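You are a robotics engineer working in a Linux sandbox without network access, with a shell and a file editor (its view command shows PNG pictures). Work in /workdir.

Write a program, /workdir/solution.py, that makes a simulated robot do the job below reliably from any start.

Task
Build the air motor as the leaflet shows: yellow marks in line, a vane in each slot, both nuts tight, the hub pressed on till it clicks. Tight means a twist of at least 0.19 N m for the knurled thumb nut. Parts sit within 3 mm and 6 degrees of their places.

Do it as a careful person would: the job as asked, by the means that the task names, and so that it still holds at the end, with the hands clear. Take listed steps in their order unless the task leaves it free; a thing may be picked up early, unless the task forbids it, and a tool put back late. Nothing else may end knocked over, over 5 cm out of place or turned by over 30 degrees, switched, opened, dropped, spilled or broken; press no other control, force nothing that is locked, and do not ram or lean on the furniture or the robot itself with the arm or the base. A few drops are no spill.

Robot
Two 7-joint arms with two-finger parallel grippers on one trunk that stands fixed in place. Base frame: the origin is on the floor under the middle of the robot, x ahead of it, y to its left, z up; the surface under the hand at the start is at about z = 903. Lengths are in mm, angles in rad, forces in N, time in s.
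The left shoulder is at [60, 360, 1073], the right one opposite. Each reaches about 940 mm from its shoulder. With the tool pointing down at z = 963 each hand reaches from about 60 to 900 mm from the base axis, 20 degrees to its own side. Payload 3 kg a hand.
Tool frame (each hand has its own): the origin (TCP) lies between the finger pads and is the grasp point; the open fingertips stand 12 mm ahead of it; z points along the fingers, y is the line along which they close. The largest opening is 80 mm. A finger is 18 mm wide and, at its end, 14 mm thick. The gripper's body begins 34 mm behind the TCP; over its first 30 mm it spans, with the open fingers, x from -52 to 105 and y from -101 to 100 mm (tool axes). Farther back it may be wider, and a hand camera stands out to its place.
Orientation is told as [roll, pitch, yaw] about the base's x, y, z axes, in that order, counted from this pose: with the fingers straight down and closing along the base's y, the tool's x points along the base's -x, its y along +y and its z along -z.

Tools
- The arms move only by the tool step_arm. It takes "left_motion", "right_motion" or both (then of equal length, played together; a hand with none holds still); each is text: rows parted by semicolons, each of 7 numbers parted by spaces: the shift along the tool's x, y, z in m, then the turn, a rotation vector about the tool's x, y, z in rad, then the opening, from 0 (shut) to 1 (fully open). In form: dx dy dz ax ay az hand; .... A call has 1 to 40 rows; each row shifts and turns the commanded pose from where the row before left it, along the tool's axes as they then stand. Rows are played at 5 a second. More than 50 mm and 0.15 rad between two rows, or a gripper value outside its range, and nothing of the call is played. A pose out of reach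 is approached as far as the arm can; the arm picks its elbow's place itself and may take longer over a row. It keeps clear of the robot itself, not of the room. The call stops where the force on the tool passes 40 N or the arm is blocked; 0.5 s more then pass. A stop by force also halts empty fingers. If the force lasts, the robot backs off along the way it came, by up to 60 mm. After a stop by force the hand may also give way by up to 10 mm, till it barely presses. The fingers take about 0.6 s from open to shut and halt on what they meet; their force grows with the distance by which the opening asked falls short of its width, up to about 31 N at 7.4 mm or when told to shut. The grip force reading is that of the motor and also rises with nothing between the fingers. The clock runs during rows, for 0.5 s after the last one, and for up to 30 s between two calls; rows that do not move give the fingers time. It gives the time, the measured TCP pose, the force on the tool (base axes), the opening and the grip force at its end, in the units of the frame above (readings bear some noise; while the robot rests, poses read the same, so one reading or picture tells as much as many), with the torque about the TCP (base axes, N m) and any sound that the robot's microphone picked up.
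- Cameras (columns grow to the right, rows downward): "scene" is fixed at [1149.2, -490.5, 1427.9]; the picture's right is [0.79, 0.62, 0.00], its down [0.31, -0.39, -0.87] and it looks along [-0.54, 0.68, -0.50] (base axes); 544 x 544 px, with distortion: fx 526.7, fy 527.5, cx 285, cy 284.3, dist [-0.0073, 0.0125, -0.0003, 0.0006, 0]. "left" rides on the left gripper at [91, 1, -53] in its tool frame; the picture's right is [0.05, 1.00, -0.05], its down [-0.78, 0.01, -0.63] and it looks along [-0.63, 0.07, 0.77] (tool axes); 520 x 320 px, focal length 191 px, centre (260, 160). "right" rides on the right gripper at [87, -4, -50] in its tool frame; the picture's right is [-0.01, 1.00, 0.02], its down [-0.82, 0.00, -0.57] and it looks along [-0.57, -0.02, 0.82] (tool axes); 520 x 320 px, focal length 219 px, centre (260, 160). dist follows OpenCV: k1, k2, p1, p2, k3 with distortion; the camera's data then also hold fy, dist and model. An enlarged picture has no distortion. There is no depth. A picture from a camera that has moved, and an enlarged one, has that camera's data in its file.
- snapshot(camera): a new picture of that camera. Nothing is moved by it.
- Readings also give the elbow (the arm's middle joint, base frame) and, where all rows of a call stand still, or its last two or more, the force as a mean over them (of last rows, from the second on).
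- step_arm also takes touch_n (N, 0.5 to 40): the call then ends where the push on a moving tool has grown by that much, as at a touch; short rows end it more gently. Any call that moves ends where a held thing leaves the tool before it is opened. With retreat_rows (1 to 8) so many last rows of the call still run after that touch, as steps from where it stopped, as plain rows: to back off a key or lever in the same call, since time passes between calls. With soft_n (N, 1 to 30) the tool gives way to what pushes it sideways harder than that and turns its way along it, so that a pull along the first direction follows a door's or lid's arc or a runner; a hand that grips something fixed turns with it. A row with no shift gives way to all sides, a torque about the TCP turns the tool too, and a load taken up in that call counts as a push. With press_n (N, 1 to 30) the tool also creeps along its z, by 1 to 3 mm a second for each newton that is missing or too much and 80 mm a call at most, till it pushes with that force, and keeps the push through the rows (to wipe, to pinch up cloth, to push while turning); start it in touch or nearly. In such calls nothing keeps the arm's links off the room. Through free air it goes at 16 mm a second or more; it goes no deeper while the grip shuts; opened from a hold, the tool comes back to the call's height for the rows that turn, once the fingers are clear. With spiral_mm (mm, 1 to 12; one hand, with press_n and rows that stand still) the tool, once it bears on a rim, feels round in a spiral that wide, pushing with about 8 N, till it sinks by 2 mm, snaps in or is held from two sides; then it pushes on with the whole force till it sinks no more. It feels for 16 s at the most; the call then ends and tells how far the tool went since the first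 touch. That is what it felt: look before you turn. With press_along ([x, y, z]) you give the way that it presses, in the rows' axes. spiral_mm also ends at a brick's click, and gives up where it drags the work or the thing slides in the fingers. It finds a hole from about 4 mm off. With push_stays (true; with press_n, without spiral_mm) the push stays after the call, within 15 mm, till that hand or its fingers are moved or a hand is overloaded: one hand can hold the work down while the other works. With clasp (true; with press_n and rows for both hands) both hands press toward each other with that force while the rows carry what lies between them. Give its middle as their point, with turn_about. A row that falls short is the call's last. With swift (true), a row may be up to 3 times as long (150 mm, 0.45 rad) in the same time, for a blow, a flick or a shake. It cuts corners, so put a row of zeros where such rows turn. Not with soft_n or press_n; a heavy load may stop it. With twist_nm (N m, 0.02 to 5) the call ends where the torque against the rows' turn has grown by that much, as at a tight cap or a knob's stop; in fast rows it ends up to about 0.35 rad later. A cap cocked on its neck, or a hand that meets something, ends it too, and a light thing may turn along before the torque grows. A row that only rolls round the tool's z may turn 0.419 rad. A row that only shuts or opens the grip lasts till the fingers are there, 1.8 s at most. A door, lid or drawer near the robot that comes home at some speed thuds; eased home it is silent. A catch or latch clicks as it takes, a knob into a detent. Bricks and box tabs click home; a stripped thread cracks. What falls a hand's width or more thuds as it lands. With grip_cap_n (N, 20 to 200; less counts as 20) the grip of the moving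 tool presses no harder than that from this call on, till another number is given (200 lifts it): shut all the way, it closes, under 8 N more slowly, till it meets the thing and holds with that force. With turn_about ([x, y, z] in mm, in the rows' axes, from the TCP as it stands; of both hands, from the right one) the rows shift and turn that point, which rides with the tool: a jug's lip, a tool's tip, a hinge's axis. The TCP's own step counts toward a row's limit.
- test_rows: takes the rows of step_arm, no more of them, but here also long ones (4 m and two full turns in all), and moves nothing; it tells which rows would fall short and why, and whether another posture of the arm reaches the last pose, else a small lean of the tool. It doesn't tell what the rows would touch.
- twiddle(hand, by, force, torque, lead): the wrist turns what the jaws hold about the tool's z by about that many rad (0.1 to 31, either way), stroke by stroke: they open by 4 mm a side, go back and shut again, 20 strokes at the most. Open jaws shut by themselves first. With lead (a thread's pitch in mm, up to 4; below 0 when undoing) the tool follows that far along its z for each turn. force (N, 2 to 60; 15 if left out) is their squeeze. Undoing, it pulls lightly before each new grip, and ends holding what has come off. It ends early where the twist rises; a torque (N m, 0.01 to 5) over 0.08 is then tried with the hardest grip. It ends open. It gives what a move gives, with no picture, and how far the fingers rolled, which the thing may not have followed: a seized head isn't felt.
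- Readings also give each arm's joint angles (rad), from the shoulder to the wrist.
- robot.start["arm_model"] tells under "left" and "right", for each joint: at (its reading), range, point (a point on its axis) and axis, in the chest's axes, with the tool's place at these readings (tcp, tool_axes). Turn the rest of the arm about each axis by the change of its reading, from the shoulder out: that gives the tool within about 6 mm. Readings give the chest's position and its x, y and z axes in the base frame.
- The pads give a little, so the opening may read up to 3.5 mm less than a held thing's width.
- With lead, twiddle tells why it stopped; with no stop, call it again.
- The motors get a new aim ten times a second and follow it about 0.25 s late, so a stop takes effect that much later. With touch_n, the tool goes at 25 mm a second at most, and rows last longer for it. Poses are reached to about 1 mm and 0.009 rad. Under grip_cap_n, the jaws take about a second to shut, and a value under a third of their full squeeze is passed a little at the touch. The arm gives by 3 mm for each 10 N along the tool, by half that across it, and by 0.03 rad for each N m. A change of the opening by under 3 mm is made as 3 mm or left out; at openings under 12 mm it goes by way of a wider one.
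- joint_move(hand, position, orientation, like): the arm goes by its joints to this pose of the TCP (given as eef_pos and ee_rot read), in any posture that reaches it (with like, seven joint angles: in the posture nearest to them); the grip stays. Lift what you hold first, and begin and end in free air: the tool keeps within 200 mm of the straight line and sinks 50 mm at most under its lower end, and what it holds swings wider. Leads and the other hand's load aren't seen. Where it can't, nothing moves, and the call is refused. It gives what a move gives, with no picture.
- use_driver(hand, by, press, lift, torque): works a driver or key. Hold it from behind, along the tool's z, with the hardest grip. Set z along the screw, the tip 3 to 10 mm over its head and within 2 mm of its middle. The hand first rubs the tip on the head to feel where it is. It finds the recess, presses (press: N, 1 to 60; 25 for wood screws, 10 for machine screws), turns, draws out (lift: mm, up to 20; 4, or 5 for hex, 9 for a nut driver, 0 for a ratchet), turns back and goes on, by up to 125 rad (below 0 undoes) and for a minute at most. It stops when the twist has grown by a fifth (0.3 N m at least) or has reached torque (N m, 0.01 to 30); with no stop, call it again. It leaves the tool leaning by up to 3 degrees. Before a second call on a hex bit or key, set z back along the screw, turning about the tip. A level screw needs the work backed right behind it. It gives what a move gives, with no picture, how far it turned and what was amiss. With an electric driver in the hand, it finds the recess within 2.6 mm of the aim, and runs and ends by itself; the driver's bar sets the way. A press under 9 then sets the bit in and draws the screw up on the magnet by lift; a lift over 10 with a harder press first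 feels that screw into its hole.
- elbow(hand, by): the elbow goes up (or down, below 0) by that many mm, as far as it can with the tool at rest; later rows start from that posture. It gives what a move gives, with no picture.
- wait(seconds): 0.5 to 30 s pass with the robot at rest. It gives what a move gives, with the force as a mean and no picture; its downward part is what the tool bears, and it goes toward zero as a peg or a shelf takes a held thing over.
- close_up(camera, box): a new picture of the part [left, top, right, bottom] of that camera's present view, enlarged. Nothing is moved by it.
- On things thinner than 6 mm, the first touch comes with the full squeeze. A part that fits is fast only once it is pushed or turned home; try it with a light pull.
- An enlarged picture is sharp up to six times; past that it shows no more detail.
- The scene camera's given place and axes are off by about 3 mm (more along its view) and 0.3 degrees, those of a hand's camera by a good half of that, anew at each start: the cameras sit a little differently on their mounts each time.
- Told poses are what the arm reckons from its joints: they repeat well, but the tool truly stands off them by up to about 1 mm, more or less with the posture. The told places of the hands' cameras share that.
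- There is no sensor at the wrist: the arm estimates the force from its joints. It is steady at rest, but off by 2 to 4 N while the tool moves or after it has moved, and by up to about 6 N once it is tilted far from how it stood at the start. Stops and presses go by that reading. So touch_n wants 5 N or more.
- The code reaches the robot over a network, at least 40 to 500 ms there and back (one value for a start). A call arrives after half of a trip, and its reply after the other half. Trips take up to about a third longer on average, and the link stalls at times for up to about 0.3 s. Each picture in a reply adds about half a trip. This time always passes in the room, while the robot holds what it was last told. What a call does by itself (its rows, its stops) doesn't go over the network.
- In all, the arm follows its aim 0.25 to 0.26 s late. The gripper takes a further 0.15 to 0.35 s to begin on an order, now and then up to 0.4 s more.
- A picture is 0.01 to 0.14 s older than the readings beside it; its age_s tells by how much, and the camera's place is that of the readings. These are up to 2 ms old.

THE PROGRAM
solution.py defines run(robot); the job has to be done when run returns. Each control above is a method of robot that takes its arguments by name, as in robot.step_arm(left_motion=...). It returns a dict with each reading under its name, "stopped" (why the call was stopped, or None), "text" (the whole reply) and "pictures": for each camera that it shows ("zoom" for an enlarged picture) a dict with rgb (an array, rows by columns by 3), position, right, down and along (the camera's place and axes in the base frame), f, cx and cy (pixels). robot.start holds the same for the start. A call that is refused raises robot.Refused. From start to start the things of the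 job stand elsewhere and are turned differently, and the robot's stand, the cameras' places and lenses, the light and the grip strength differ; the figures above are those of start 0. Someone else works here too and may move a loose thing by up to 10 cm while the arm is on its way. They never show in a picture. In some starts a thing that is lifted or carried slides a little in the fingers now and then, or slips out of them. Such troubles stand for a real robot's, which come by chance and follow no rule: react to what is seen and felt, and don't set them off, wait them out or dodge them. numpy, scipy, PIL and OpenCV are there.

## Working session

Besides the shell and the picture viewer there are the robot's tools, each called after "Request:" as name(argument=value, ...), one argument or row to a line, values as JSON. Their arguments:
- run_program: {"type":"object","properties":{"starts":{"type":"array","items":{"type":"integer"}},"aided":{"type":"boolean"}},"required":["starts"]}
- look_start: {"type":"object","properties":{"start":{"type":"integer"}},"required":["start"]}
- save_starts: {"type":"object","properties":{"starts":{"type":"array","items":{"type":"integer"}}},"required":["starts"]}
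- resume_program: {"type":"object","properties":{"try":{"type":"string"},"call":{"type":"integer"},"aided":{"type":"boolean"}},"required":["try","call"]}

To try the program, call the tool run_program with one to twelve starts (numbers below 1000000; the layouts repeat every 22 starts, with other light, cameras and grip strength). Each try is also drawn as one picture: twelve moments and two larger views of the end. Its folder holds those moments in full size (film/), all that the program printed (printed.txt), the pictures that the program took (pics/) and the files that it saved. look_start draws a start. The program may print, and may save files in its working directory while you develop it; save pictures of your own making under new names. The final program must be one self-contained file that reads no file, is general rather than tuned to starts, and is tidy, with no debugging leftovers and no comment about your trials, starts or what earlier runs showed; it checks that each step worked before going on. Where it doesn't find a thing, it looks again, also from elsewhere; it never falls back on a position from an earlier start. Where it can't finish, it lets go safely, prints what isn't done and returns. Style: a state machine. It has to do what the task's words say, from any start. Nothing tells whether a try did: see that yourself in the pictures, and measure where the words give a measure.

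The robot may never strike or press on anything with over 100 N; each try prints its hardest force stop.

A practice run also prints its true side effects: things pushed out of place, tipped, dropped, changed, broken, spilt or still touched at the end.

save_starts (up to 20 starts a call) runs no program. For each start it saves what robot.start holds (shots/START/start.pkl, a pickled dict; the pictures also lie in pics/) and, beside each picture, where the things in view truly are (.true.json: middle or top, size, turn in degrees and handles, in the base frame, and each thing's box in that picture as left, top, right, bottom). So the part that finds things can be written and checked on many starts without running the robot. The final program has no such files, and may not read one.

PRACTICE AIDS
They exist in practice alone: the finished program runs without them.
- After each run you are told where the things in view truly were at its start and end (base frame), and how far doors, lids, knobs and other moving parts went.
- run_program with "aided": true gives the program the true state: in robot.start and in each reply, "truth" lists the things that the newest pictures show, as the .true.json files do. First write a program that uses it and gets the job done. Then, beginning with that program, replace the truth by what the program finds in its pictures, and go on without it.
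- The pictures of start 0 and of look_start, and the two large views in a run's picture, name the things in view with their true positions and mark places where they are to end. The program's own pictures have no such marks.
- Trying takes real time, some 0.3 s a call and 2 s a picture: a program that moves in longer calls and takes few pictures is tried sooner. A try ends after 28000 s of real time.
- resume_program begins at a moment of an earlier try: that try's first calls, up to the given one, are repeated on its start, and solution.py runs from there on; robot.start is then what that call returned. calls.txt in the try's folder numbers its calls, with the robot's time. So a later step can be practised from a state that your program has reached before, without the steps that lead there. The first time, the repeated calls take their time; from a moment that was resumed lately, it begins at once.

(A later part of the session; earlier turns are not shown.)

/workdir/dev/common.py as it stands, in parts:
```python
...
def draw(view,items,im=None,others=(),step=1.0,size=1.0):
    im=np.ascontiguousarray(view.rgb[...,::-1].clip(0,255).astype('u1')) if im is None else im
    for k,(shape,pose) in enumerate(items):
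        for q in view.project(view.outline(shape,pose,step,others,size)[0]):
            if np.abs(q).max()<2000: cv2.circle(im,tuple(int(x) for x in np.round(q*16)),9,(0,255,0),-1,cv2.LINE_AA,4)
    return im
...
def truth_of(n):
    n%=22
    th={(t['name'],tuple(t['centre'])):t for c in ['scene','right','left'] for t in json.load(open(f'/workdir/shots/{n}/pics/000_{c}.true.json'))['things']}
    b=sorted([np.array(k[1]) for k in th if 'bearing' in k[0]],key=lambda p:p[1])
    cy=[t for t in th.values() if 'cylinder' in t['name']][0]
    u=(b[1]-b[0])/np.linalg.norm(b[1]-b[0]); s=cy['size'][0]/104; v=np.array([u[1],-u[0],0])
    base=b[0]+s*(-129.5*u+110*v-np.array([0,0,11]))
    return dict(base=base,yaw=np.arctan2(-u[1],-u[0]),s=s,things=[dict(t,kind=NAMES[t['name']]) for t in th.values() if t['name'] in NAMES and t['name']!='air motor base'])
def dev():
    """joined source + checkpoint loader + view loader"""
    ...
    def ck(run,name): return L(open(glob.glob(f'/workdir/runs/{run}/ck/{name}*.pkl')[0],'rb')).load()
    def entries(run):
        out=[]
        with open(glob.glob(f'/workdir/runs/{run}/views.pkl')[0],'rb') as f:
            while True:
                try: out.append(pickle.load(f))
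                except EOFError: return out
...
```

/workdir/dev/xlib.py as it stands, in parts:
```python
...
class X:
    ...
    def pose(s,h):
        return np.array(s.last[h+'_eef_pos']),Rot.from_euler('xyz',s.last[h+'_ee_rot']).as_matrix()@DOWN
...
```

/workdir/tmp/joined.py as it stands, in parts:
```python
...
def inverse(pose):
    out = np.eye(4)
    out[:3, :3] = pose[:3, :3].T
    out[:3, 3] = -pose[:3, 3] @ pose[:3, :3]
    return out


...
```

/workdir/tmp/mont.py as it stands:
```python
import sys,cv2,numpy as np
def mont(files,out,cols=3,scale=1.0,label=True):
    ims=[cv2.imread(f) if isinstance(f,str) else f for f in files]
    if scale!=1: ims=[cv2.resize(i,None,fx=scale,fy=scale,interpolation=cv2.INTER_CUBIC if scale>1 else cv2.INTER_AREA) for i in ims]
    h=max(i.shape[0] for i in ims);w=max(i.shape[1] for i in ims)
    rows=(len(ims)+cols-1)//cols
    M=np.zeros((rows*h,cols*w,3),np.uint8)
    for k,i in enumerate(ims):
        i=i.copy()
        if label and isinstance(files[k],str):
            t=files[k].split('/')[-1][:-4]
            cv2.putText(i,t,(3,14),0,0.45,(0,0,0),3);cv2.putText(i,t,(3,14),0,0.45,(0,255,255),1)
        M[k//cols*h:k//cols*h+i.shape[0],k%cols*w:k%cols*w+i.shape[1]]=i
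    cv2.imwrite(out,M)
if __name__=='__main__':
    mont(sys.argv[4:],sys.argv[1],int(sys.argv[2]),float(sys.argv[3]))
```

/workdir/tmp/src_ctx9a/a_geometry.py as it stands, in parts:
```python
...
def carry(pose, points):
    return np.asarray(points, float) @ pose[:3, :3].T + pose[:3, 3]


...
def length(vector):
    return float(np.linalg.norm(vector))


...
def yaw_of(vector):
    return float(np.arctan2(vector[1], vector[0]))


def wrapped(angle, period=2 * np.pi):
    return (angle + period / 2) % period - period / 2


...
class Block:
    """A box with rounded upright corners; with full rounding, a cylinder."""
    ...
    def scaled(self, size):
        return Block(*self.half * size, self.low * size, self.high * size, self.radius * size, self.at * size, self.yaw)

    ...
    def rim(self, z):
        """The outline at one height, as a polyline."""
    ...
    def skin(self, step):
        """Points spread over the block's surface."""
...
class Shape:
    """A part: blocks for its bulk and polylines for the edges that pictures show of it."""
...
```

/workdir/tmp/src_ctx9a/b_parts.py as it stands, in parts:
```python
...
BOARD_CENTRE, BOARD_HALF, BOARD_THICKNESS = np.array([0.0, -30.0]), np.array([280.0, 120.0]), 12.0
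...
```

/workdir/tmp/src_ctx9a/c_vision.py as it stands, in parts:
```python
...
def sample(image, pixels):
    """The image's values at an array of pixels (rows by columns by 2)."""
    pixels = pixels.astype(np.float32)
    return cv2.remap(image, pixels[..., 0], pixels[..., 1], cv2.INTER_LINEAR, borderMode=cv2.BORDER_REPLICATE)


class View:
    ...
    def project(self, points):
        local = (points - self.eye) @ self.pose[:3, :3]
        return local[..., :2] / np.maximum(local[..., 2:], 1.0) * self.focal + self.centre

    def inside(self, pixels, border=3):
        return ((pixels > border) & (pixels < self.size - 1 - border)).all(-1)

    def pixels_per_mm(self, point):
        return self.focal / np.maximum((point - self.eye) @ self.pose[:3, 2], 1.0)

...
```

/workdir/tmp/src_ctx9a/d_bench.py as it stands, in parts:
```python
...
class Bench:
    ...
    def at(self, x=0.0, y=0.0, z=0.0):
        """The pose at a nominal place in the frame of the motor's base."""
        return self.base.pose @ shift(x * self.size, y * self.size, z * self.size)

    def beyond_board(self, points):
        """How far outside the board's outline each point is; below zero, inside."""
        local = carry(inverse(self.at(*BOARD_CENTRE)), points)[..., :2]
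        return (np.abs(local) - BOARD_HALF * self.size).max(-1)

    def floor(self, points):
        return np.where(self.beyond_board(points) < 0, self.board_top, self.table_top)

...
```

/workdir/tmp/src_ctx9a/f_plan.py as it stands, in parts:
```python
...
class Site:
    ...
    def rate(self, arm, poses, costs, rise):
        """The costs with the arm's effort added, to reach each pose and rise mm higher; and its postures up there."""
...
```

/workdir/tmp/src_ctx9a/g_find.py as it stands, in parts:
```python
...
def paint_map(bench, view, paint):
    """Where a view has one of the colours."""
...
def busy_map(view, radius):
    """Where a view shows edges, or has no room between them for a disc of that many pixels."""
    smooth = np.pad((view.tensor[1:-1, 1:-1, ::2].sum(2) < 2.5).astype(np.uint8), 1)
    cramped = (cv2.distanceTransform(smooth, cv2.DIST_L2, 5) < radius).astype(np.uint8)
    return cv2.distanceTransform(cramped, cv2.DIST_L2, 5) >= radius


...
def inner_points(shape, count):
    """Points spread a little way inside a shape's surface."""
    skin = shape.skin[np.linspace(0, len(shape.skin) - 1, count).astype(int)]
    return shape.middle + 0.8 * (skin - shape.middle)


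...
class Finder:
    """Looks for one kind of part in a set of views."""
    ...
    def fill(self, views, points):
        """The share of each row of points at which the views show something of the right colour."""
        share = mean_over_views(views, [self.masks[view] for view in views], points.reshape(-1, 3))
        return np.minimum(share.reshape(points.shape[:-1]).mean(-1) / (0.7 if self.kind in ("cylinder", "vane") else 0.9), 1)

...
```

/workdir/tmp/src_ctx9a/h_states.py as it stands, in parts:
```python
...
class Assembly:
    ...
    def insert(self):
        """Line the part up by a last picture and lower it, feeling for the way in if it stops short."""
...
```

```bash
cd /workdir && cat > tmp/t1.py <<'E'
import sys; sys.path.insert(0,'/workdir/dev')
from common import *
G=dev(); globals().update(G)
run='034_start2287'
J=ck(run,'471_survey'); b=J.bench
E=entries(run)
P=np.array([775,-192,901.])
print('local',carry(inverse(b.at(0,-5)),P), b.grey, b.table_top, b.beyond_board(P))
ims=[]
for e in E:
    if e['state']=='SURVEY' and e['f']>300 and (e['n']<60 or 471<e['n']<510):
        v=mkview(e); px=v.project(P)
        if v.inside(px,-10):
            print(e['n'],px,v.pixels_per_mm(P))
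            im=np.ascontiguousarray(v.rgb[...,::-1].clip(0,255).astype('u1'))
            pm=paint_map(b,v,'hub'); bm=busy_map(v,0.6*b.shapes['hub'].reach*v.pixels_per_mm(P))
            m=np.dstack([pm*255,bm*255,pm*bm*255]).astype('u1')
            ims.append(np.hstack([im,m]))
cv2.imwrite('tmp/a.png',np.vstack(ims[:4]))
E
python3 tmp/t1.py
```

```text
local [281.4   62.72  -2.61] [68.22 71.52 68.29] 891.9722655148057 9.736615519483621
49 [ 75.81 232.91] 1.7554954363316266
50 [58.5  31.06] 1.9507800877011867
56 [286.09 239.06] 1.7519994655836189
57 [292.72  28.48] 1.9561976926495483
```

View /workdir/tmp/a.png

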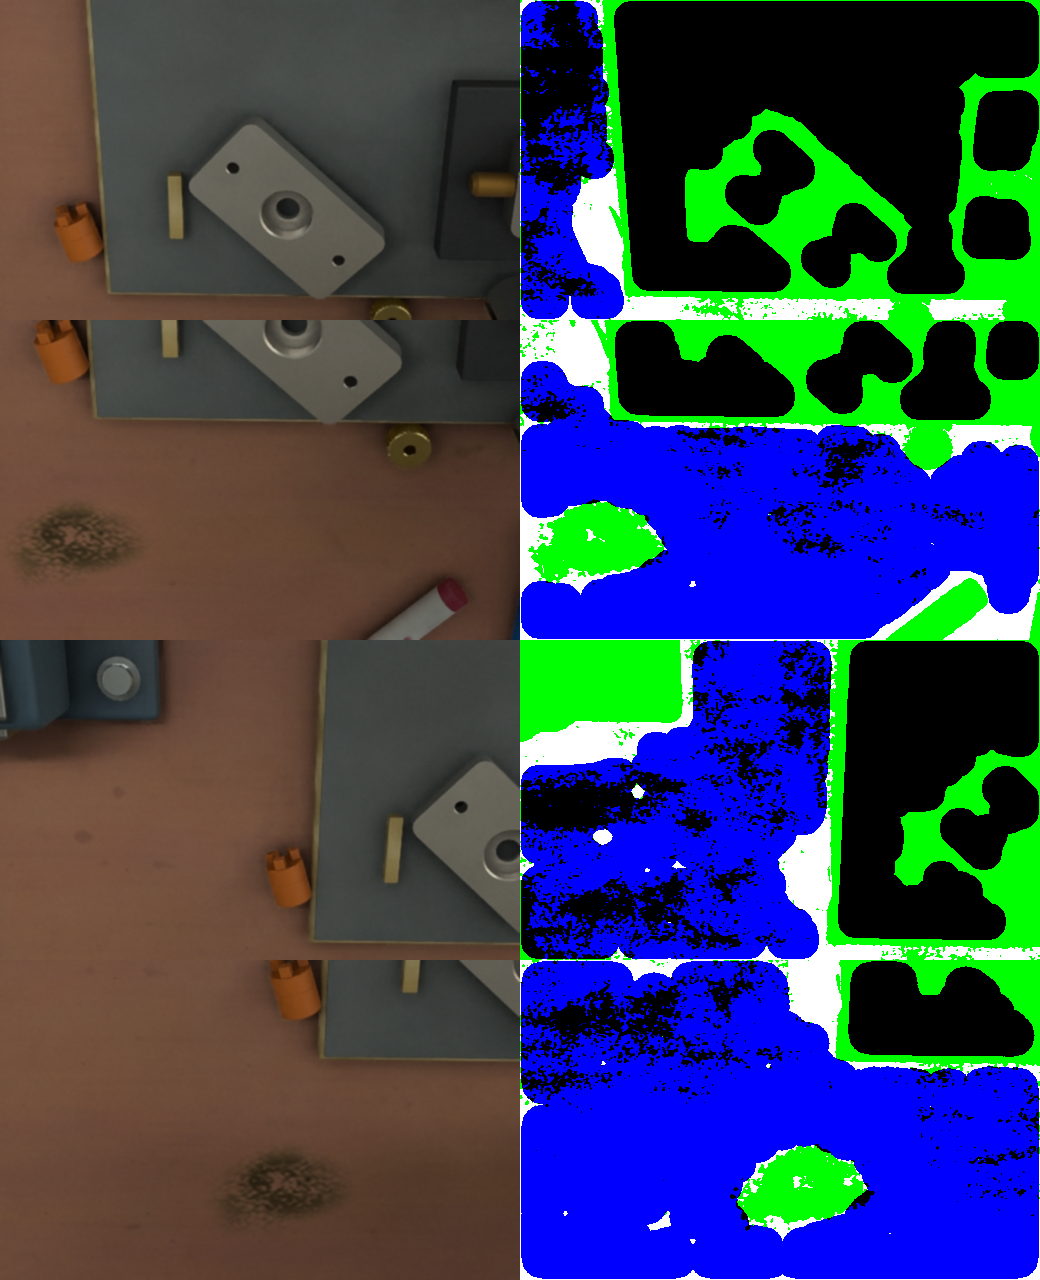

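```bash
cd /workdir && grep -n "found hub" runs/034_start2287/log.txt | cut -c1-260 | head -8; sed -n 612,640p runs/034_start2287/log.txt | cut -c1-200
```

```text
32:  found hub 11s 0.83 [794. 313. 904.] t86 | 0.61 [ 773. -192.  902.] t90 | 0.27 [ 769. -185.  919.] t33 | 0.26 [ 760. -189.  913.] t82 | 0.25 [ 747. -189.  919.] t84 | 0.22 [ 784. -185.  908.] t65
615:  found hub 0s 0.00 [786. 313. 904.] t95
624:  found hub 0s 
629:  found hub 2s 0.25 [ 774. -192.  900.] t90
634:  found hub 2s 0.27 [ 774. -192.  901.] t91
639:  found hub 2s 0.24 [ 774. -191.  900.] t91
644:  found hub 2s 0.14 [ 761. -189.  911.] t75
649:  found hub 2s 0.27 [ 774. -191.  900.] t90
== inspect (hub) call 467 cpu 210
  #468 1187s step l 10r  p[ 822.2  238.7 1002.7] F[-1.3  1.8 -1.6] T[-0.29 -0.04 -0.15] w80.0 g0 q[0.13 0.96 0.2 ] 
  #470 1194s step l 26r  p[ 807.  228. 1005.] F[-0.7  0.8 -1.2] T[-0.11  0.09 -0.15] w80.0 g0 q[ 0.56  1.07 -2.27] 
  found hub 0s 0.00 [786. 313. 904.] t95
  fit130 INSPECT hub 0.00
== survey (hub) call 471 cpu 212
  #472 1202s step l 34r  p[ 698.1  437.1 1223.5] F[-0.2  0.3 -0.7] T[ 0.   -0.03 -0.08] w80.0 g0 q[ 0.13  0.89 -0.04] 
  #476 1204s step l 3r  p[ 662.8  472.5 1223.3] F[-0.3  1.1 -0.7] T[-0.06 -0.04 -0.03] w80.0 g0 q[ 0.12  1.15 -0.11] 
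  #478 1208s step l 9r  p[ 715.   317.3 1223.3] F[ 0.4  0.9 -1. ] T[-0.09 -0.02 -0.14] w80.0 g0 q[0.17 0.7  0.15] 
  #482 1210s step l 3r  p[ 680.1  281.9 1223.2] F[-0.6  0.3 -0.6] T[ 0.12 -0.01 -0.03] w80.0 g0 q[0.19 1.07 0.21] 
  #484 1213s step l 7r  p[ 692.1  192.8 1223.4] F[-0.4  0.4  0.3] T[-0.03 -0.07 -0.08] w80.0 g0 q[0.22 0.79 0.35] 
  #488 1215s step l 3r  p[ 656.6  157.6 1223.2] F[-0.4  0.6 -0.7] T[-0.03  0.02 -0.12] w80.0 g0 q[0.3  1.05 0.42] 
  found hub 0s 
== inspect (hub) call 489 cpu 215
  #490 1221s step l 18r  p[ 399.9  450.6 1290.2] F[-0.7  0.2 -0.7] T[ 0.07 -0.16 -0.01] w80.0 g0 q[-0.04  2.08 -0.23] 
  #491 1228s step r 26r  p[ 815.8 -268.5 1002.2] F[ 1.8  0.7 -1.8] T[ 0.01  0.27 -0.12] w80.0 g0 q[-0.01  1.08  0.11] 
  #493 1231s step r 9r  p[ 791.5 -105.9 1000.6] F[-1.1 -0.2 -1.7] T[ 0.2  -0.09 -0.1 ] w80.0 g0 q[0.06 0.94 0.09] 
  found hub 2s 0.25 [ 774. -192.  900.] t90
  fit131 INSPECT hub 0.25
== inspect (hub) call 494 cpu 218
  #495 1237s step r 9r  p[ 811.5 -262.  1020. ] F[ 0.9 -0.8 -1.3] T[ 0.14  0.19 -0.16] w80.0 g0 q[-0.01  1.07  0.13] 
  #497 1240s step r 9r  p[ 787.8  -99.1 1018.4] F[ 0.9 -0.8  1.2] T[ 0.26  0.13 -0.21] w80.0 g0 q[0.06 0.91 0.1 ] 
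  found hub 2s 0.27 [ 774. -192.  901.] t91
  fit132 INSPECT hub 0.27
== inspect (hub) call 498 cpu 222
  #499 1246s step r 9r  p[ 821.7 -253.3 1013.7] F[ 1.6  1.3 -0.9] T[-0.02  0.24 -0.19] w80.0 g0 q[ 0.04  0.97 -0.12] 
  #501 1250s step r 9r  p[ 779.2 -104.  1012.5] F[ 0.9 -1.3 -1. ] T[ 0.32  0.15 -0.11] w80.0 g0 q[0.07 1.03 0.09] 
  found hub 2s 0.24 [ 774. -191.  900.] t91
  fit133 INSPECT hub 0.24
```

```bash
cd /workdir && cat > tmp/t1.py <<'E'
import sys; sys.path.insert(0,'/workdir/dev')
from common import *
G=dev(); globals().update(G)
run='034_start2287'
J=ck(run,'489_inspect'); b=J.bench
E=entries(run)
P=np.array([775,-192,901.])
ims=[]
for e in E:
    if 489<e['n']<495:
        v=mkview(e); px=v.project(P)
        print(e['n'],px,v.pixels_per_mm(P))
        im=np.ascontiguousarray(v.rgb[...,::-1].clip(0,255).astype('u1'))
        pm=paint_map(b,v,'hub'); bm=busy_map(v,0.6*b.shapes['hub'].reach*v.pixels_per_mm(P))
        m=np.dstack([pm*255,bm*255,pm*bm*255]).astype('u1')
        ims.append(np.hstack([im,m]))
        x,y=px.astype(int); print(v.rgb[y,x], np.log((v.rgb[y,x]+3)/(b.grey+3)))
ims.append(cv2.imread(f'runs/{run}/fits/131.jpg'))
ims.append(cv2.imread(f'runs/{run}/fits/130.jpg'))
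cv2.imwrite('tmp/a.png',np.vstack(ims[:4]))
E
python3 tmp/t1.py
```

```text
492 [267.71 165.75] 4.548723782400273
[116.48  61.05  21.45] [ 0.52 -0.15 -1.07]
494 [259.7 163.7] 4.557560641766931
[130.4   70.71  24.45] [ 0.63 -0.01 -0.95]
```

View /workdir/tmp/a.png

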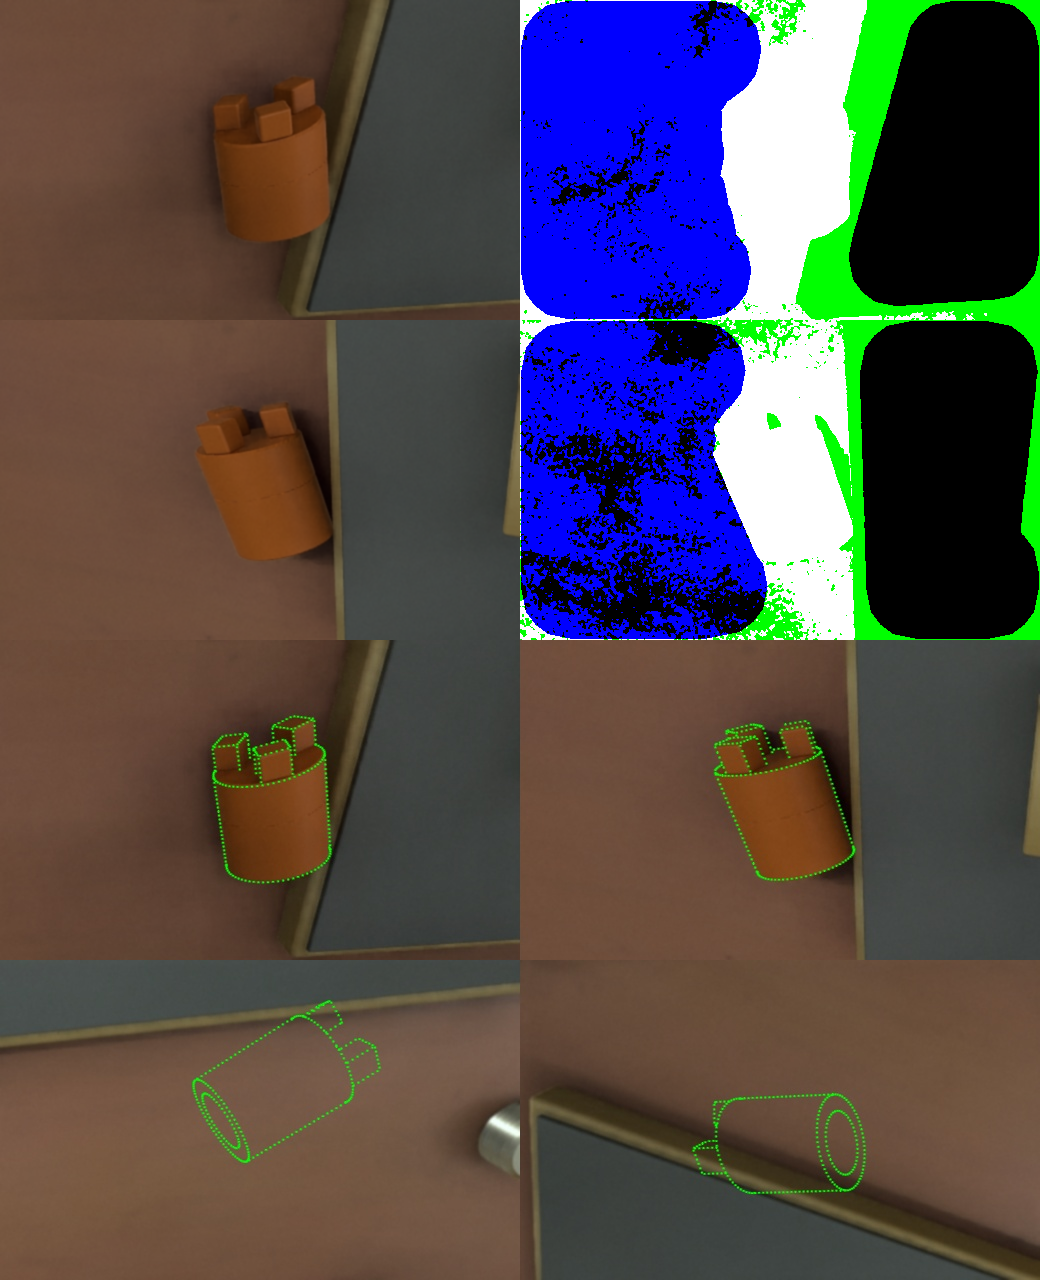

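```bash
cd /workdir && sed -n 120,225p src/a_geometry.py
```

```text
        self.pose = turn(z=yaw) @ shift(*at)
        signs = np.array([[1, 1], [-1, 1], [-1, -1], [1, -1]])
        corners = np.unique(signs * (self.half - radius), axis=0)
        self.corners = carry(self.pose, np.c_[corners, np.zeros(len(corners))])
        angles = yaw + np.linspace(0, 2 * np.pi, 24 if radius else 4, endpoint=False)
        sides = np.c_[np.cos(angles), np.sin(angles), 0 * angles]
        self.normals = np.vstack([sides, UP, -UP])
        self.offsets = np.r_[(sides @ self.corners.T).max(1) + 0.99 * radius, high, -low]

    def scaled(self, size):
        return Block(*self.half * size, self.low * size, self.high * size, self.radius * size, self.at * size, self.yaw)

    def hides(self, points, eye, margin):
        """Which of the points the block, grown by margin, hides from the eye."""
        outside = points @ self.normals.T - self.offsets - margin
        rate = (eye - points) @ self.normals.T + 1e-9
        crossing = -outside / rate
        enter = np.where(rate < 0, crossing, 0).max(1)
        leave = np.where(rate > 0, crossing, 1).min(1)
        return np.maximum(enter, 0) < np.minimum(leave, 1)

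    def distance(self, points):
        local = carry(inverse(self.pose), points)
        over = np.abs(local[..., :2]) - self.half + self.radius
        side = np.linalg.norm(np.maximum(over, 0), axis=-1) + np.minimum(over.max(-1), 0) - self.radius
        end = np.maximum(self.low - local[..., 2], local[..., 2] - self.high)
        return np.hypot(np.maximum(side, 0), np.maximum(end, 0)) + np.minimum(np.maximum(side, end), 0)

    def rim(self, z):
        """The outline at one height, as a polyline."""
        inner, points = self.half - self.radius, []
        for k, sign in enumerate(([1, 1], [-1, 1], [-1, -1], [1, -1])):
            angles = (k + np.linspace(0, 1, 13)) * np.pi / 2
            points.append(sign * inner + self.radius * np.c_[np.cos(angles), np.sin(angles)])
        points = np.vstack(points + [points[0][:1]])
        return carry(self.pose, np.c_[points, np.full(len(points), z)])

    def skin(self, step):
        """Points spread over the block's surface."""
        face = np.array(list(itertools.product(*(spread_over(-half, half, step) for half in self.half), [self.low])))
        face = carry(self.pose, face)
        face = face[self.distance(face) < 1e-6]
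        wall = along(self.rim(0), step)[0]
        return np.vstack([face, face + (self.high - self.low) * UP,
                          *(wall + z * UP for z in spread_over(self.low, self.high, step))])

    def flanks(self, eye, step):
        """Points on the upright edges and outlines that the eye sees."""
        feet = self.corners
        if self.radius:
            away = (eye - feet) * [1, 1, 0]
            cos = np.minimum(self.radius / (np.linalg.norm(away, axis=1, keepdims=True) + 1e-9), 1)
            ahead = unit(away)
            across = ahead[:, [1, 0, 2]] * [-1, 1, 0] * np.sqrt(1 - cos ** 2)
            feet = np.vstack([feet + self.radius * (ahead * cos + side * across) for side in (-1, 1)])
        count = max(1, int((self.high - self.low) / step + 0.37))
        heights = self.low + (np.arange(count) + 0.5) / count * (self.high - self.low)
        return (feet[:, None] + heights[:, None] * UP).reshape(-1, 3)


def rod(radius, low, high, at=(0.0, 0.0)):
    return Block(radius, radius, low, high, radius, at)


def ring(radius, z, at=(0.0, 0.0), start=0.0, end=2 * np.pi):
    angles = np.linspace(start, end, 73)
    return np.c_[at[0] + radius * np.cos(angles), at[1] + radius * np.sin(angles), np.full(73, z)]


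def along(line, step):
    """Evenly spread points of a polyline, and its direction at each."""
    line = np.asarray(line, float)
    run = np.r_[0, np.cumsum(np.linalg.norm(np.diff(line, axis=0), axis=1))]
    count = max(1, int(run[-1] / step + 0.37))
    marks = (np.arange(count) + 0.5) / count * run[-1]
    before, after = (np.column_stack([np.interp(marks + d, run, c) for c in line.T]) for d in (-0.05, 0.05))
    return (before + after) / 2, unit(after - before)


class Shape:
    """A part: blocks for its bulk and polylines for the edges that pictures show of it."""

    def __init__(self, blocks, lines=(), step=3.0):
        self.blocks, self.lines = blocks, lines
        self.height = max(block.high for block in blocks)
        self.middle = np.array([0, 0, self.height / 2])
        skin = np.vstack([block.skin(step) for block in blocks])
        self.skin = skin[np.sum([block.distance(skin) < 0.01 for block in blocks], axis=0) < 2]
        self.reach = float(np.linalg.norm(self.skin - self.middle, axis=1).max())
        self.sampled = {}

    def hides(self, points, eye, margin):
        return np.any([block.hides(points, eye, margin) for block in self.blocks], axis=0)

    def all_edges(self, eye, step):
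        if step not in self.sampled:
            self.sampled[step] = [np.vstack(a) for a in zip(*(along(line, step) for line in self.lines))]
        points, ways = self.sampled[step]
        flanks = np.vstack([block.flanks(eye, step) for block in self.blocks])
        return np.vstack([points, flanks]), np.vstack([ways, np.tile(UP, (len(flanks), 1))])

    def edges(self, eye, step):
        """Points and directions of the edges in sight of an eye, all in the shape's frame."""
        points, ways = self.all_edges(eye, step)
        seen = ~self.hides(points, eye, -0.1)
        return points[seen], ways[seen]
```

```bash
cd /workdir && cat > tmp/t1.py <<'E'
import sys; sys.path.insert(0,'/workdir/dev')
from common import *
G=dev(); globals().update(G)
run='034_start2287'
J=ck(run,'489_inspect'); b=J.bench
E=entries(run)
P=np.array([775,-192,901.])
V=[mkview(e) for e in E if 489<e['n']<495]
th=[t for t in b.leads if t.kind=='hub' and length(t.middle-P)<8][0]
F=Finder(b,'hub',V,P,th); t=F.rate(th.pose)
print(t.merit,'sunk',np.percentile(b.floor(t.skin)-t.skin[:,2],98),'beyond',b.beyond_board(t.skin).min(),'fill',F.fill(V,carry(t.pose,inner_points(t.shape,100))),'size',b.size,truth_of(21)['s'])
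# board outline in all runs
for run in sorted(glob.glob('runs/034_*')):
    run=run[5:]
    J=ck(run,'59_inspect') if os.path.exists(f'runs/{run}/ck/59_inspect.pkl') else None
    if not J: continue
    b=J.bench
    tiles=[mkview(e) for e in entries(run) if e['state']=='SURVEY' and e['f']>300 and e['n']<60]
    out=[]
    for ax,sg in ((0,-1),(0,1),(1,-1),(1,1)):
        # scan the offset of one edge at board top
        offs=np.arange(-14,14,0.25); sc=np.zeros(len(offs)); n=0
        L=np.linspace(-0.9,0.9,80)*BOARD_HALF[1-ax]*b.size
        for v in tiles:
            pts=np.zeros((len(offs),80,3)); pts[...,ax]=sg*(BOARD_HALF[ax]*b.size+offs[:,None]); pts[...,1-ax]=L
            W=carry(b.at(*BOARD_CENTRE),pts); px=v.project(W)
            ok=v.inside(px).all(0)
            # only views from over the board (outer edge is a silhouette)
            eye=carry(inverse(b.at(*BOARD_CENTRE)),v.eye)
            if ok.any():
                T=sample(v.tensor,px[:,ok]); sc+=np.sqrt(T[...,0]+T[...,2]).clip(0,8).sum(1); n+=ok.sum()
        sc/=max(n,1)
        pk=[k for k in range(1,len(offs)-1) if sc[k]>sc[k-1] and sc[k]>=sc[k+1] and sc[k]>0.55*sc.max()]
        out.append(','.join(f'{offs[k]:.1f}' for k in pk))
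    print(run,f'{b.size:.4f} true {truth_of(int(run[-4:]))["s"]:.3f}',' | '.join(out))
E
python3 tmp/t1.py
```

```text
0.2447276946702541 sunk 8.8561730314085 beyond -5.451432747510069 fill 1.0 size 0.9702168349546231 0.9711538461538461
034_start2274 0.9919 true 0.990 -1.5,0.8,1.8 | -4.5 | -2.5,0.8 | -4.0
034_start2275 0.9935 true 1.000 -2.2,0.0,1.0 | -3.2,-2.5,-1.5 | -3.0,0.2 | -3.0,-1.5
034_start2287 0.9702 true 0.971 -3.5,-0.5 | -3.5,-2.5,-1.2 | -3.0,0.2 | -4.2,-2.0
```

```bash
cd /workdir && cat > tmp/t1.py <<'E'
import sys; sys.path.insert(0,'/workdir/dev')
from common import *
G=dev(); globals().update(G)
run='034_start2287'
J=ck(run,'489_inspect'); b=J.bench
J0=ck(run,'59_inspect'); b0=J0.bench
print(b0.base.pose[:3,3],np.degrees(yaw_of(b0.base.pose[:3,0])),b.base.pose[:3,3],np.degrees(yaw_of(b.base.pose[:3,0])),np.degrees(truth_of(21)['yaw']),truth_of(21)['base'])
E=entries(run)
V=[mkview(e) for e in E if 489<e['n']<495]
blk=Block(*BOARD_HALF,-12,0,at=BOARD_CENTRE).scaled(b.size); sh=Shape([blk],[blk.rim(0),blk.rim(blk.low)],step=30)
cv2.imwrite('tmp/a.png',np.vstack([np.hstack([draw(v,[(sh,bb.base.pose)]) for v in V]) for bb in (b,b0)]))
for run in sorted(glob.glob('runs/034_*')):
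    cks=sorted(glob.glob(run+'/ck/*_inspect.pkl'),key=lambda s:int(s.split('/')[-1].split('_')[0]))
    T=truth_of(int(run[-4:]))
    out=[]
    for c in cks[::max(1,len(cks)//7)]+cks[-1:]:
        bb=ck(run[5:],c.split('/')[-1][:-4]).bench
        out.append(f"{np.degrees(wrapped(yaw_of(bb.base.pose[:3,0])-T['yaw'])):.1f}")
    print(run,' '.join(out))
E
python3 tmp/t1.py
```

```text
[705.95  88.59 903.37] -84.89578463054154 [703.93  86.36 903.61] -87.29742517099605 -84.95754893082909 [706.47  88.11 902.32]
runs/034_start2266 0.1 0.2 0.2 0.2 0.1 0.1 0.0 0.0 0.0 0.0 0.0
runs/034_start2267 -0.1 -0.1 -0.1 -0.1 -0.2 -0.1 -0.2 -0.1 -0.1
runs/034_start2271 0.1 0.1 0.1 0.1 0.1 0.1 -0.2 -0.3 -0.3
runs/034_start2272 0.2 0.2 0.2 0.5 0.5 0.3 0.3 0.2 0.2
runs/034_start2274 -0.4 -0.2 -0.0 -0.2 -0.2 -0.3 -0.3 -0.5 -0.5
runs/034_start2275 0.2 0.3 0.3 0.1 0.1 0.1 0.2 0.2
runs/034_start2278 0.2 0.2 0.4 0.3 0.3 0.2 0.3 0.3 0.3 0.3
runs/034_start2279 0.2 0.2 0.2 0.3 0.0 0.1 0.1 0.1 0.1 0.1 0.1
runs/034_start2281 0.1 0.3 0.1 0.2 0.1 -0.1 -0.2 -0.2
runs/034_start2283 0.1 0.1 0.1 0.1 0.1 0.3 0.3 0.1 0.1
runs/034_start2284 -0.6 -0.4 -0.5 -0.6 -0.5 -0.5 -0.6 -0.6 -0.5 -0.5
runs/034_start2287 0.1 0.0 -1.0 -2.1 -2.3 -2.3 -2.3 -2.3 -2.3 -2.3
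```

View /workdir/tmp/a.png

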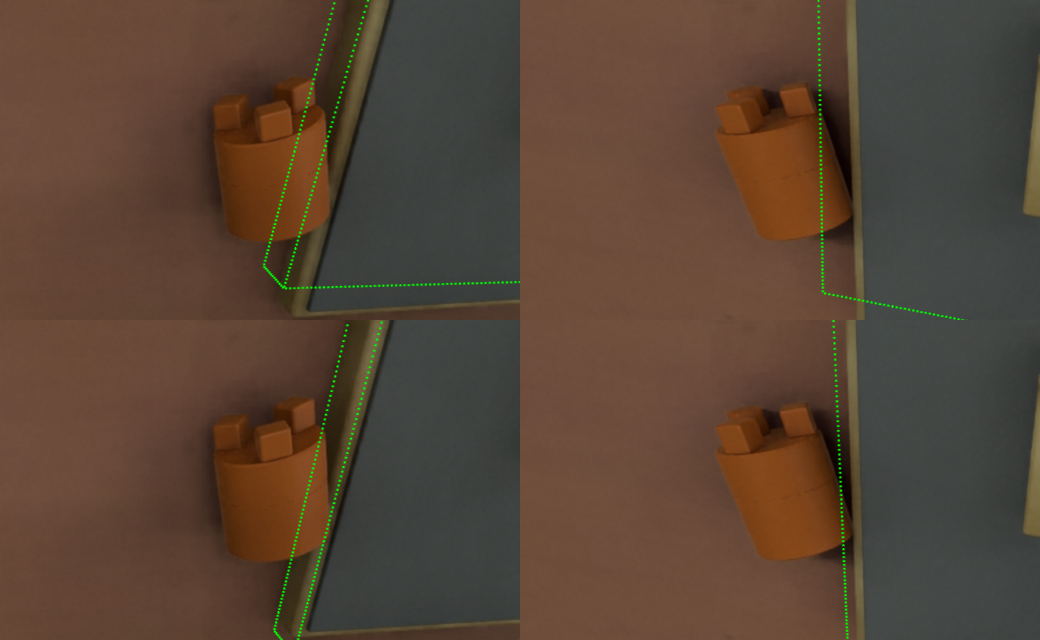

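```bash
cd /workdir && grep -n "sight_motor\|^== insert\|^== press" runs/034_start2287/log.txt | cut -c1-150 | sed -n 1,32p
```

```text
59:== insert (lower bearing) call 73 cpu 113
60:  fit011 sight_motor ['base'] sup 0.79 d[ 0.13 -0.19  0.01] r[ 0.    0.   -0.04] at[706.08  88.4  951.4 ] tilt 0.0
64:== press (lower bearing) call 76 cpu 113
68:== press (lower bearing) call 79 cpu 113
70:  fit012 sight_motor ['base'] sup 0.81 d[-0.03  0.16 -0.07] r[ 0.  0. -0.] at[706.05  88.56 951.33] tilt 0.0
79:  fit013 sight_motor ['base'] sup 0.73 d[ 0.14 -0.15  0.3 ] r[ 0.   -0.    0.04] at[706.19  88.41 951.63] tilt 0.0
103:== insert (rotor) call 101 cpu 125
104:  fit022 sight_motor ['base'] sup 0.75 d[-0.03  0.06 -0.43] r[0. 0. 0.] at[706.16  88.47 951.2 ] tilt 0.0
113:  fit023 sight_motor ['base'] sup 0.78 d[-0.13  0.04  0.41] r[-0.   -0.   -0.05] at[706.02  88.51 951.61] tilt 0.0
137:== insert (cylinder) call 122 cpu 134
138:  fit032 sight_motor ['base'] sup 0.73 d[ 0.01 -0.06  0.09] r[0.   0.   0.02] at[706.04  88.45 951.7 ] tilt 0.0
147:  fit033 sight_motor ['base'] sup 0.67 d[-0.09  0.11  0.13] r[ 0.    0.   -0.03] at[705.94  88.56 951.84] tilt 0.0
173:== insert (vane 1) call 143 cpu 141
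183:  fit045 sight_motor ['cylinder'] sup 0.88 d[-0.28  0.25 -0.14] r[0.   0.   0.01] at[705.66  88.81 953.98] tilt 0.0
194:  fit048 sight_motor ['cylinder'] sup 0.89 d[ 0.18 -0.34 -0.27] r[-0.    0.    0.04] at[705.84  88.47 953.71] tilt 0.0
216:== insert (vane 2) call 170 cpu 150
226:  fit057 sight_motor ['cylinder'] sup 0.87 d[-0.25  0.13  0.17] r[0.   0.   0.03] at[705.58  88.6  953.87] tilt 0.0
237:  fit060 sight_motor ['cylinder'] sup 0.82 d[ 0.17 -0.2  -0.07] r[ 0.   -0.    0.05] at[705.75  88.4  953.8 ] tilt 0.0
259:== insert (vane 3) call 197 cpu 159
269:  fit069 sight_motor ['cylinder'] sup 0.87 d[-0.11  0.04  0.25] r[ 0.    0.   -0.06] at[705.65  88.44 954.05] tilt 0.0
280:  fit072 sight_motor ['cylinder'] sup 0.85 d[-0.04 -0.13 -0.  ] r[ 0.   -0.    0.04] at[705.61  88.32 954.05] tilt 0.0
302:== insert (vane 4) call 224 cpu 166
312:  fit081 sight_motor ['cylinder'] sup 0.87 d[ 0.05  0.22 -0.08] r[ 0.    0.   -0.03] at[705.66  88.54 953.97] tilt 0.0
337:== insert (end plate) call 246 cpu 174
338:  fit090 sight_motor ['cylinder'] sup 0.66 d[-0.76 -0.29 -0.39] r[ 0.    0.   -0.09] at[704.91  88.25 953.58] tilt 0.0
350:  fit091 sight_motor ['cylinder'] sup 0.71 d[-0.84 -0.85 -0.61] r[-0.   -0.   -0.95] at[704.06  87.4  952.97] tilt 0.0
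376:== insert (upper bearing) call 272 cpu 181
377:  fit100 sight_motor ['plate'] sup 0.92 d[ 0.61 -0.69  0.52] r[ 0.   -0.   -0.85] at[704.67  86.71 979.06] tilt 0.0
382:== press (upper bearing) call 276 cpu 181
386:== press (upper bearing) call 279 cpu 181
388:  fit101 sight_motor ['plate'] sup 0.88 d[-0.11 -0.18  0.29] r[ 0.   -0.   -0.18] at[704.56  86.53 979.35] tilt 0.0
397:  fit102 sight_motor ['plate'] sup 0.95 d[ 0.03 -0.02  0.18] r[-0.    0.   -0.07] at[704.59  86.51 979.52] tilt 0.0
```

```bash
cd /workdir && sed -n 313,354p runs/034_start2287/log.txt | cut -c1-260
```

```text
  fit082 check ['vane'] sup 0.61 d[ 0.39 -0.03  0.29] r[-0.05  0.51 -0.05] at[721.22  89.94 953.73] tilt 0.5
CHECK vane 4 sup 0.61 paint 0.94 [ 0.56 -0.02  0.29] tilt 0.5
== inspect (end plate) call 233 cpu 168
  #234 553s step l 10r  p[ 692.1  -10.8 1015.6] F[-0.2  0.8 -1. ] T[-0.12  0.03 -0.11] w80.0 g0 q[ 0.73  1.25 -2.11] 
  #236 561s step l 32r  p[ 704.9    3.6 1017.7] F[-0.9  0.6  0.7] T[-0.02 -0.1  -0.09] w80.0 g0 q[0.16 1.25 1.34] 
  found plate 1s 0.87 [743. -75. 916.] t7
  fit083 INSPECT plate 0.87
== plan (end plate) call 237 cpu 171
  plan 1.0s right cost 0.52 grip 0.00 at[-0.78  0.   13.23] z[ 0.13  0.   -0.99] pick 0.31 z[ 0.07  0.22 -0.97] x[-0.59 -0.78 -0.22]
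== grasp (end plate) call 237 cpu 172
  #238 572s step l 36r  p[ 400.2  450.2 1289.2] F[-0.3  0.9 -1. ] T[-0.05 -0.11 -0.11] w80.0 g0 q[-0.15  2.08 -0.16] 
  #239 580s step r 33r  p[740.6 -75.7 957.2] F[2.8 0.3 0.8] T[-0.01  0.26 -0.01] w71.0 g0 q[ 0.22  1.5  -0.62] 
  fit084 grasp ['plate'] sup 0.44 d[-0.98 -0.94 -0.15] r[ 0.16 -0.2  -0.24] at[741.58 -76.04 916.28] tilt 6.9
  #241 584s step r 14r {'touch_n': 8.0} p[740.1 -76.5 922.6] F[ 0.9  1.1 -0.1] T[-0.05  0.1   0.18] w71.0 g0 q[ 0.22  1.53 -0.63] 
  left grasp -0.5
  #242 586s step r 4r  p[740.  -76.5 922.7] F[2.7 2.3 0. ] T[-0.19  0.2   0.19] w54.1 g39 q[ 0.21  1.53 -0.63] 
  #243 588s step r 7r  p[740.2 -77.  957.8] F[ 1.2  1.5 -2.6] T[-0.09  0.07 -0.19] w54.1 g39 q[ 0.22  1.52 -0.62] 
  fit085 measure_held ['plate'] sup 0.88 d[ 0.48 -0.04 -0.35] r[-0.54  0.33  0.3 ] at[741.2  -74.49 949.03] tilt 6.8
  fit086 measure_held ['plate'] sup 0.87 d[-0.6  -0.04  1.93] r[-0.54  0.32  0.28] at[741.13 -74.61 949.12] tilt 6.8
  fit087 measure_held ['plate'] sup 0.86 d[-0.58  1.35  2.41] r[-0.42  0.44 -0.  ] at[741.17 -74.68 949.13] tilt 6.8
== carry (end plate) call 244 cpu 173
  #245 592s step r 12r  p[ 704.7   87.3 1028.4] F[ 0.4  0.3 -2.9] T[ 0.16  0.07 -0.24] w54.1 g39 q[ 0.33  0.95 -1.02] 
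  fit088 measure_held ['plate'] sup 0.93 d[-0.06  0.05  0.04] r[-0.07 -0.02 -0.07] at[ 704.35   89.   1019.57] tilt 0.3
  fit089 measure_held ['plate'] sup 0.93 d[-0.06  0.05  0.04] r[-0.07 -0.02 -0.07] at[ 704.35   89.   1019.57] tilt 0.3
== insert (end plate) call 246 cpu 174
  fit090 sight_motor ['cylinder'] sup 0.66 d[-0.76 -0.29 -0.39] r[ 0.    0.   -0.09] at[704.91  88.25 953.58] tilt 0.0
  #248 594s step r 3r  p[ 703.9   87.4 1025.6] F[ 1.3  1.5 -2.9] T[0.02 0.07 0.  ] w54.1 g39 q[ 0.33  0.96 -1.02] 
  #249 598s step r 16r {'touch_n': 8.0} p[705.2  87.2 994.6] F[ 3.   1.3 -1.7] T[ 0.03  0.23 -0.02] w54.1 g40 q[ 0.32  1.01 -1.02] stopped in row 15 (right hand): touch
  #250 599s step r 5r {'touch_n': 8.0} p[705.2  87.1 995. ] F[ 2.   1.8 -0.7] T[ 0.02  0.08 -0.07] w54.1 g39 q[ 0.32  1.01 -1.02] stopped in row 2 (right hand): touch
  left insert 7.1
  #251 617s step r 6r {'press_n': 10, 'press_along': [0.14, 0.01, 0.99], 'spiral_mm': 3} p[703.9  86.2 984.5] F[ 5.4  2.2 -1.2] T[0.13 0.21 0.81] w54.1 g39 q[ 0.32  1.04 -0.98] the right tool went since the first touch: [-1.1, -0.7, -1.9]
  #252 619s step r 2r  p[703.9  86.1 984.5] F[ 1.3 -1.1 -3. ] T[0.27 0.26 0.04] w61.1 g0 q[ 0.32  1.04 -0.98] 
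  #253 621s step r 8r  p[ 703.1   85.9 1028.3] F[ 0.6  1.5 -2.9] T[-0.02  0.04 -0.1 ] w61.1 g0 q[ 0.32  0.97 -0.95] 
  #254 622s step r 2r  p[ 703.9   85.7 1029.6] F[-0.3  1.7 -2.5] T[ 0.   -0.01 -0.15] w61.1 g0 q[ 0.32  0.95 -0.97] 
== check (end plate) call 254 cpu 174
  #255 625s step r 7r  p[ 627.3  127.9 1084.8] F[ 1.4 -0.3 -2.3] T[ 0.11  0.13 -0.11] w80.0 g0 q[ 0.29  0.99 -0.78] 
  #257 631s step r 22r  p[ 630.   134.8 1085.7] F[ 0.5  0.6 -1.5] T[ 0.01  0.11 -0.12] w80.0 g0 q[ 0.57  0.91 -2.8 ] 
  fit091 sight_motor ['cylinder'] sup 0.71 d[-0.84 -0.85 -0.61] r[-0.   -0.   -0.95] at[704.06  87.4  952.97] tilt 0.0
  fit092 check ['plate'] sup 0.93 d[-0.29  0.29 -0.82] r[-0.17  0.3  -1.18] at[703.78  86.69 977.71] tilt 0.3
CHECK end plate sup 0.93 paint 0.98 [-0.25 -0.69 -0.82] tilt 0.3
== inspect (upper bearing) call 258 cpu 176
  #259 635s step r 8r  p[ 586.8  185.  1013. ] F[ 0.3 -0.6  1. ] T[0.2  0.14 0.1 ] w80.0 g0 q[ 0.57  1.07 -2.69] 
```

```bash
cd /workdir && cat > tmp/t1.py <<'E'
import sys; sys.path.insert(0,'/workdir/dev')
from common import *
G=dev(); globals().update(G)
for run in sorted(glob.glob('runs/034_*')):
    cks=sorted(glob.glob(run+'/ck/*_inspect.pkl'),key=lambda s:int(s.split('/')[-1].split('_')[0]))
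    run=run[5:]; n0=int(cks[0].split('/')[-1].split('_')[0])
    b=ck(run,cks[0].split('/')[-1][:-4]).bench
    tiles=[mkview(e) for e in entries(run) if e['state']=='SURVEY' and e['f']>300 and e['n']<n0+1]
    out=[]
    for ax,sg in ((0,-1),(0,1),(1,-1),(1,1)):
      for lo,hi in ((-0.9,-0.3),(0.3,0.9)):
        offs=np.arange(-14,14,0.25); sc=np.zeros(len(offs)); n=0
        L=np.linspace(lo,hi,80)*BOARD_HALF[1-ax]*b.size
        prof=[]
        for v in tiles:
            pts=np.zeros((len(offs),80,3)); pts[...,ax]=sg*(BOARD_HALF[ax]*b.size+offs[:,None]); pts[...,1-ax]=L
            W=carry(b.at(*BOARD_CENTRE),pts); px=v.project(W)
            ok=v.inside(px).all(0)
            if ok.any():
                C=np.log(sample(v.rgb,px[:,ok])+3); prof.append(C[...,0]-C[...,2])
        if not prof: out.append('  -  '); continue
        p=np.median(np.hstack(prof),axis=1); p-=p[:8].mean()
        top=p[:72].max(); k=np.argmax(p>0.5*min(top,0.5))
        out.append(f'{offs[k]:5.1f}')
    print(run,f'{b.size:.4f}',' '.join(out))
E
python3 tmp/t1.py
```

```text
034_start2266 0.9278  -2.2 -10.2  -3.2  -3.5  -3.5  -2.2  -2.8  -4.0
034_start2267 0.9551  -4.0 -12.0  -2.5  -2.5  -2.5  -3.5  -3.5  -3.0
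034_start2271 0.9529  -3.2  -3.0  -3.0  -2.8  -3.5  -3.5  -2.8  -2.8
034_start2272 0.9622  -3.2  -3.0  -3.2  -3.2  -2.5  -2.2  -4.2  -4.2
034_start2274 0.9919   1.5  -1.2  -4.5  -4.8  -2.5  -2.0 -14.0  -4.2
034_start2275 0.9935  -2.2 -14.0  -3.2  -4.0  -2.8  -3.5  -3.5  -2.0
034_start2278 0.9747  -2.5  -2.5  -2.5  -2.8  -3.2  -3.2  -2.0  -2.0
034_start2279 0.9424  -5.5  -2.8  -3.2  -3.5  -3.8  -2.0  -2.8  -4.5
034_start2281 0.9452  -1.5  -1.8  -2.2  -2.2  -2.5  -2.8  -2.0  -2.5
034_start2283 0.9793  -4.0  -3.8  -3.0  -3.0  -3.0  -3.2  -3.8  -3.8
034_start2284 0.9871  -1.0  -2.8  -2.2  -2.2  -2.2  -3.8 -14.0  -2.0
034_start2287 0.9702  -3.5  -3.5  -3.8  -3.8  -3.2  -2.0  -3.5  -6.2
```

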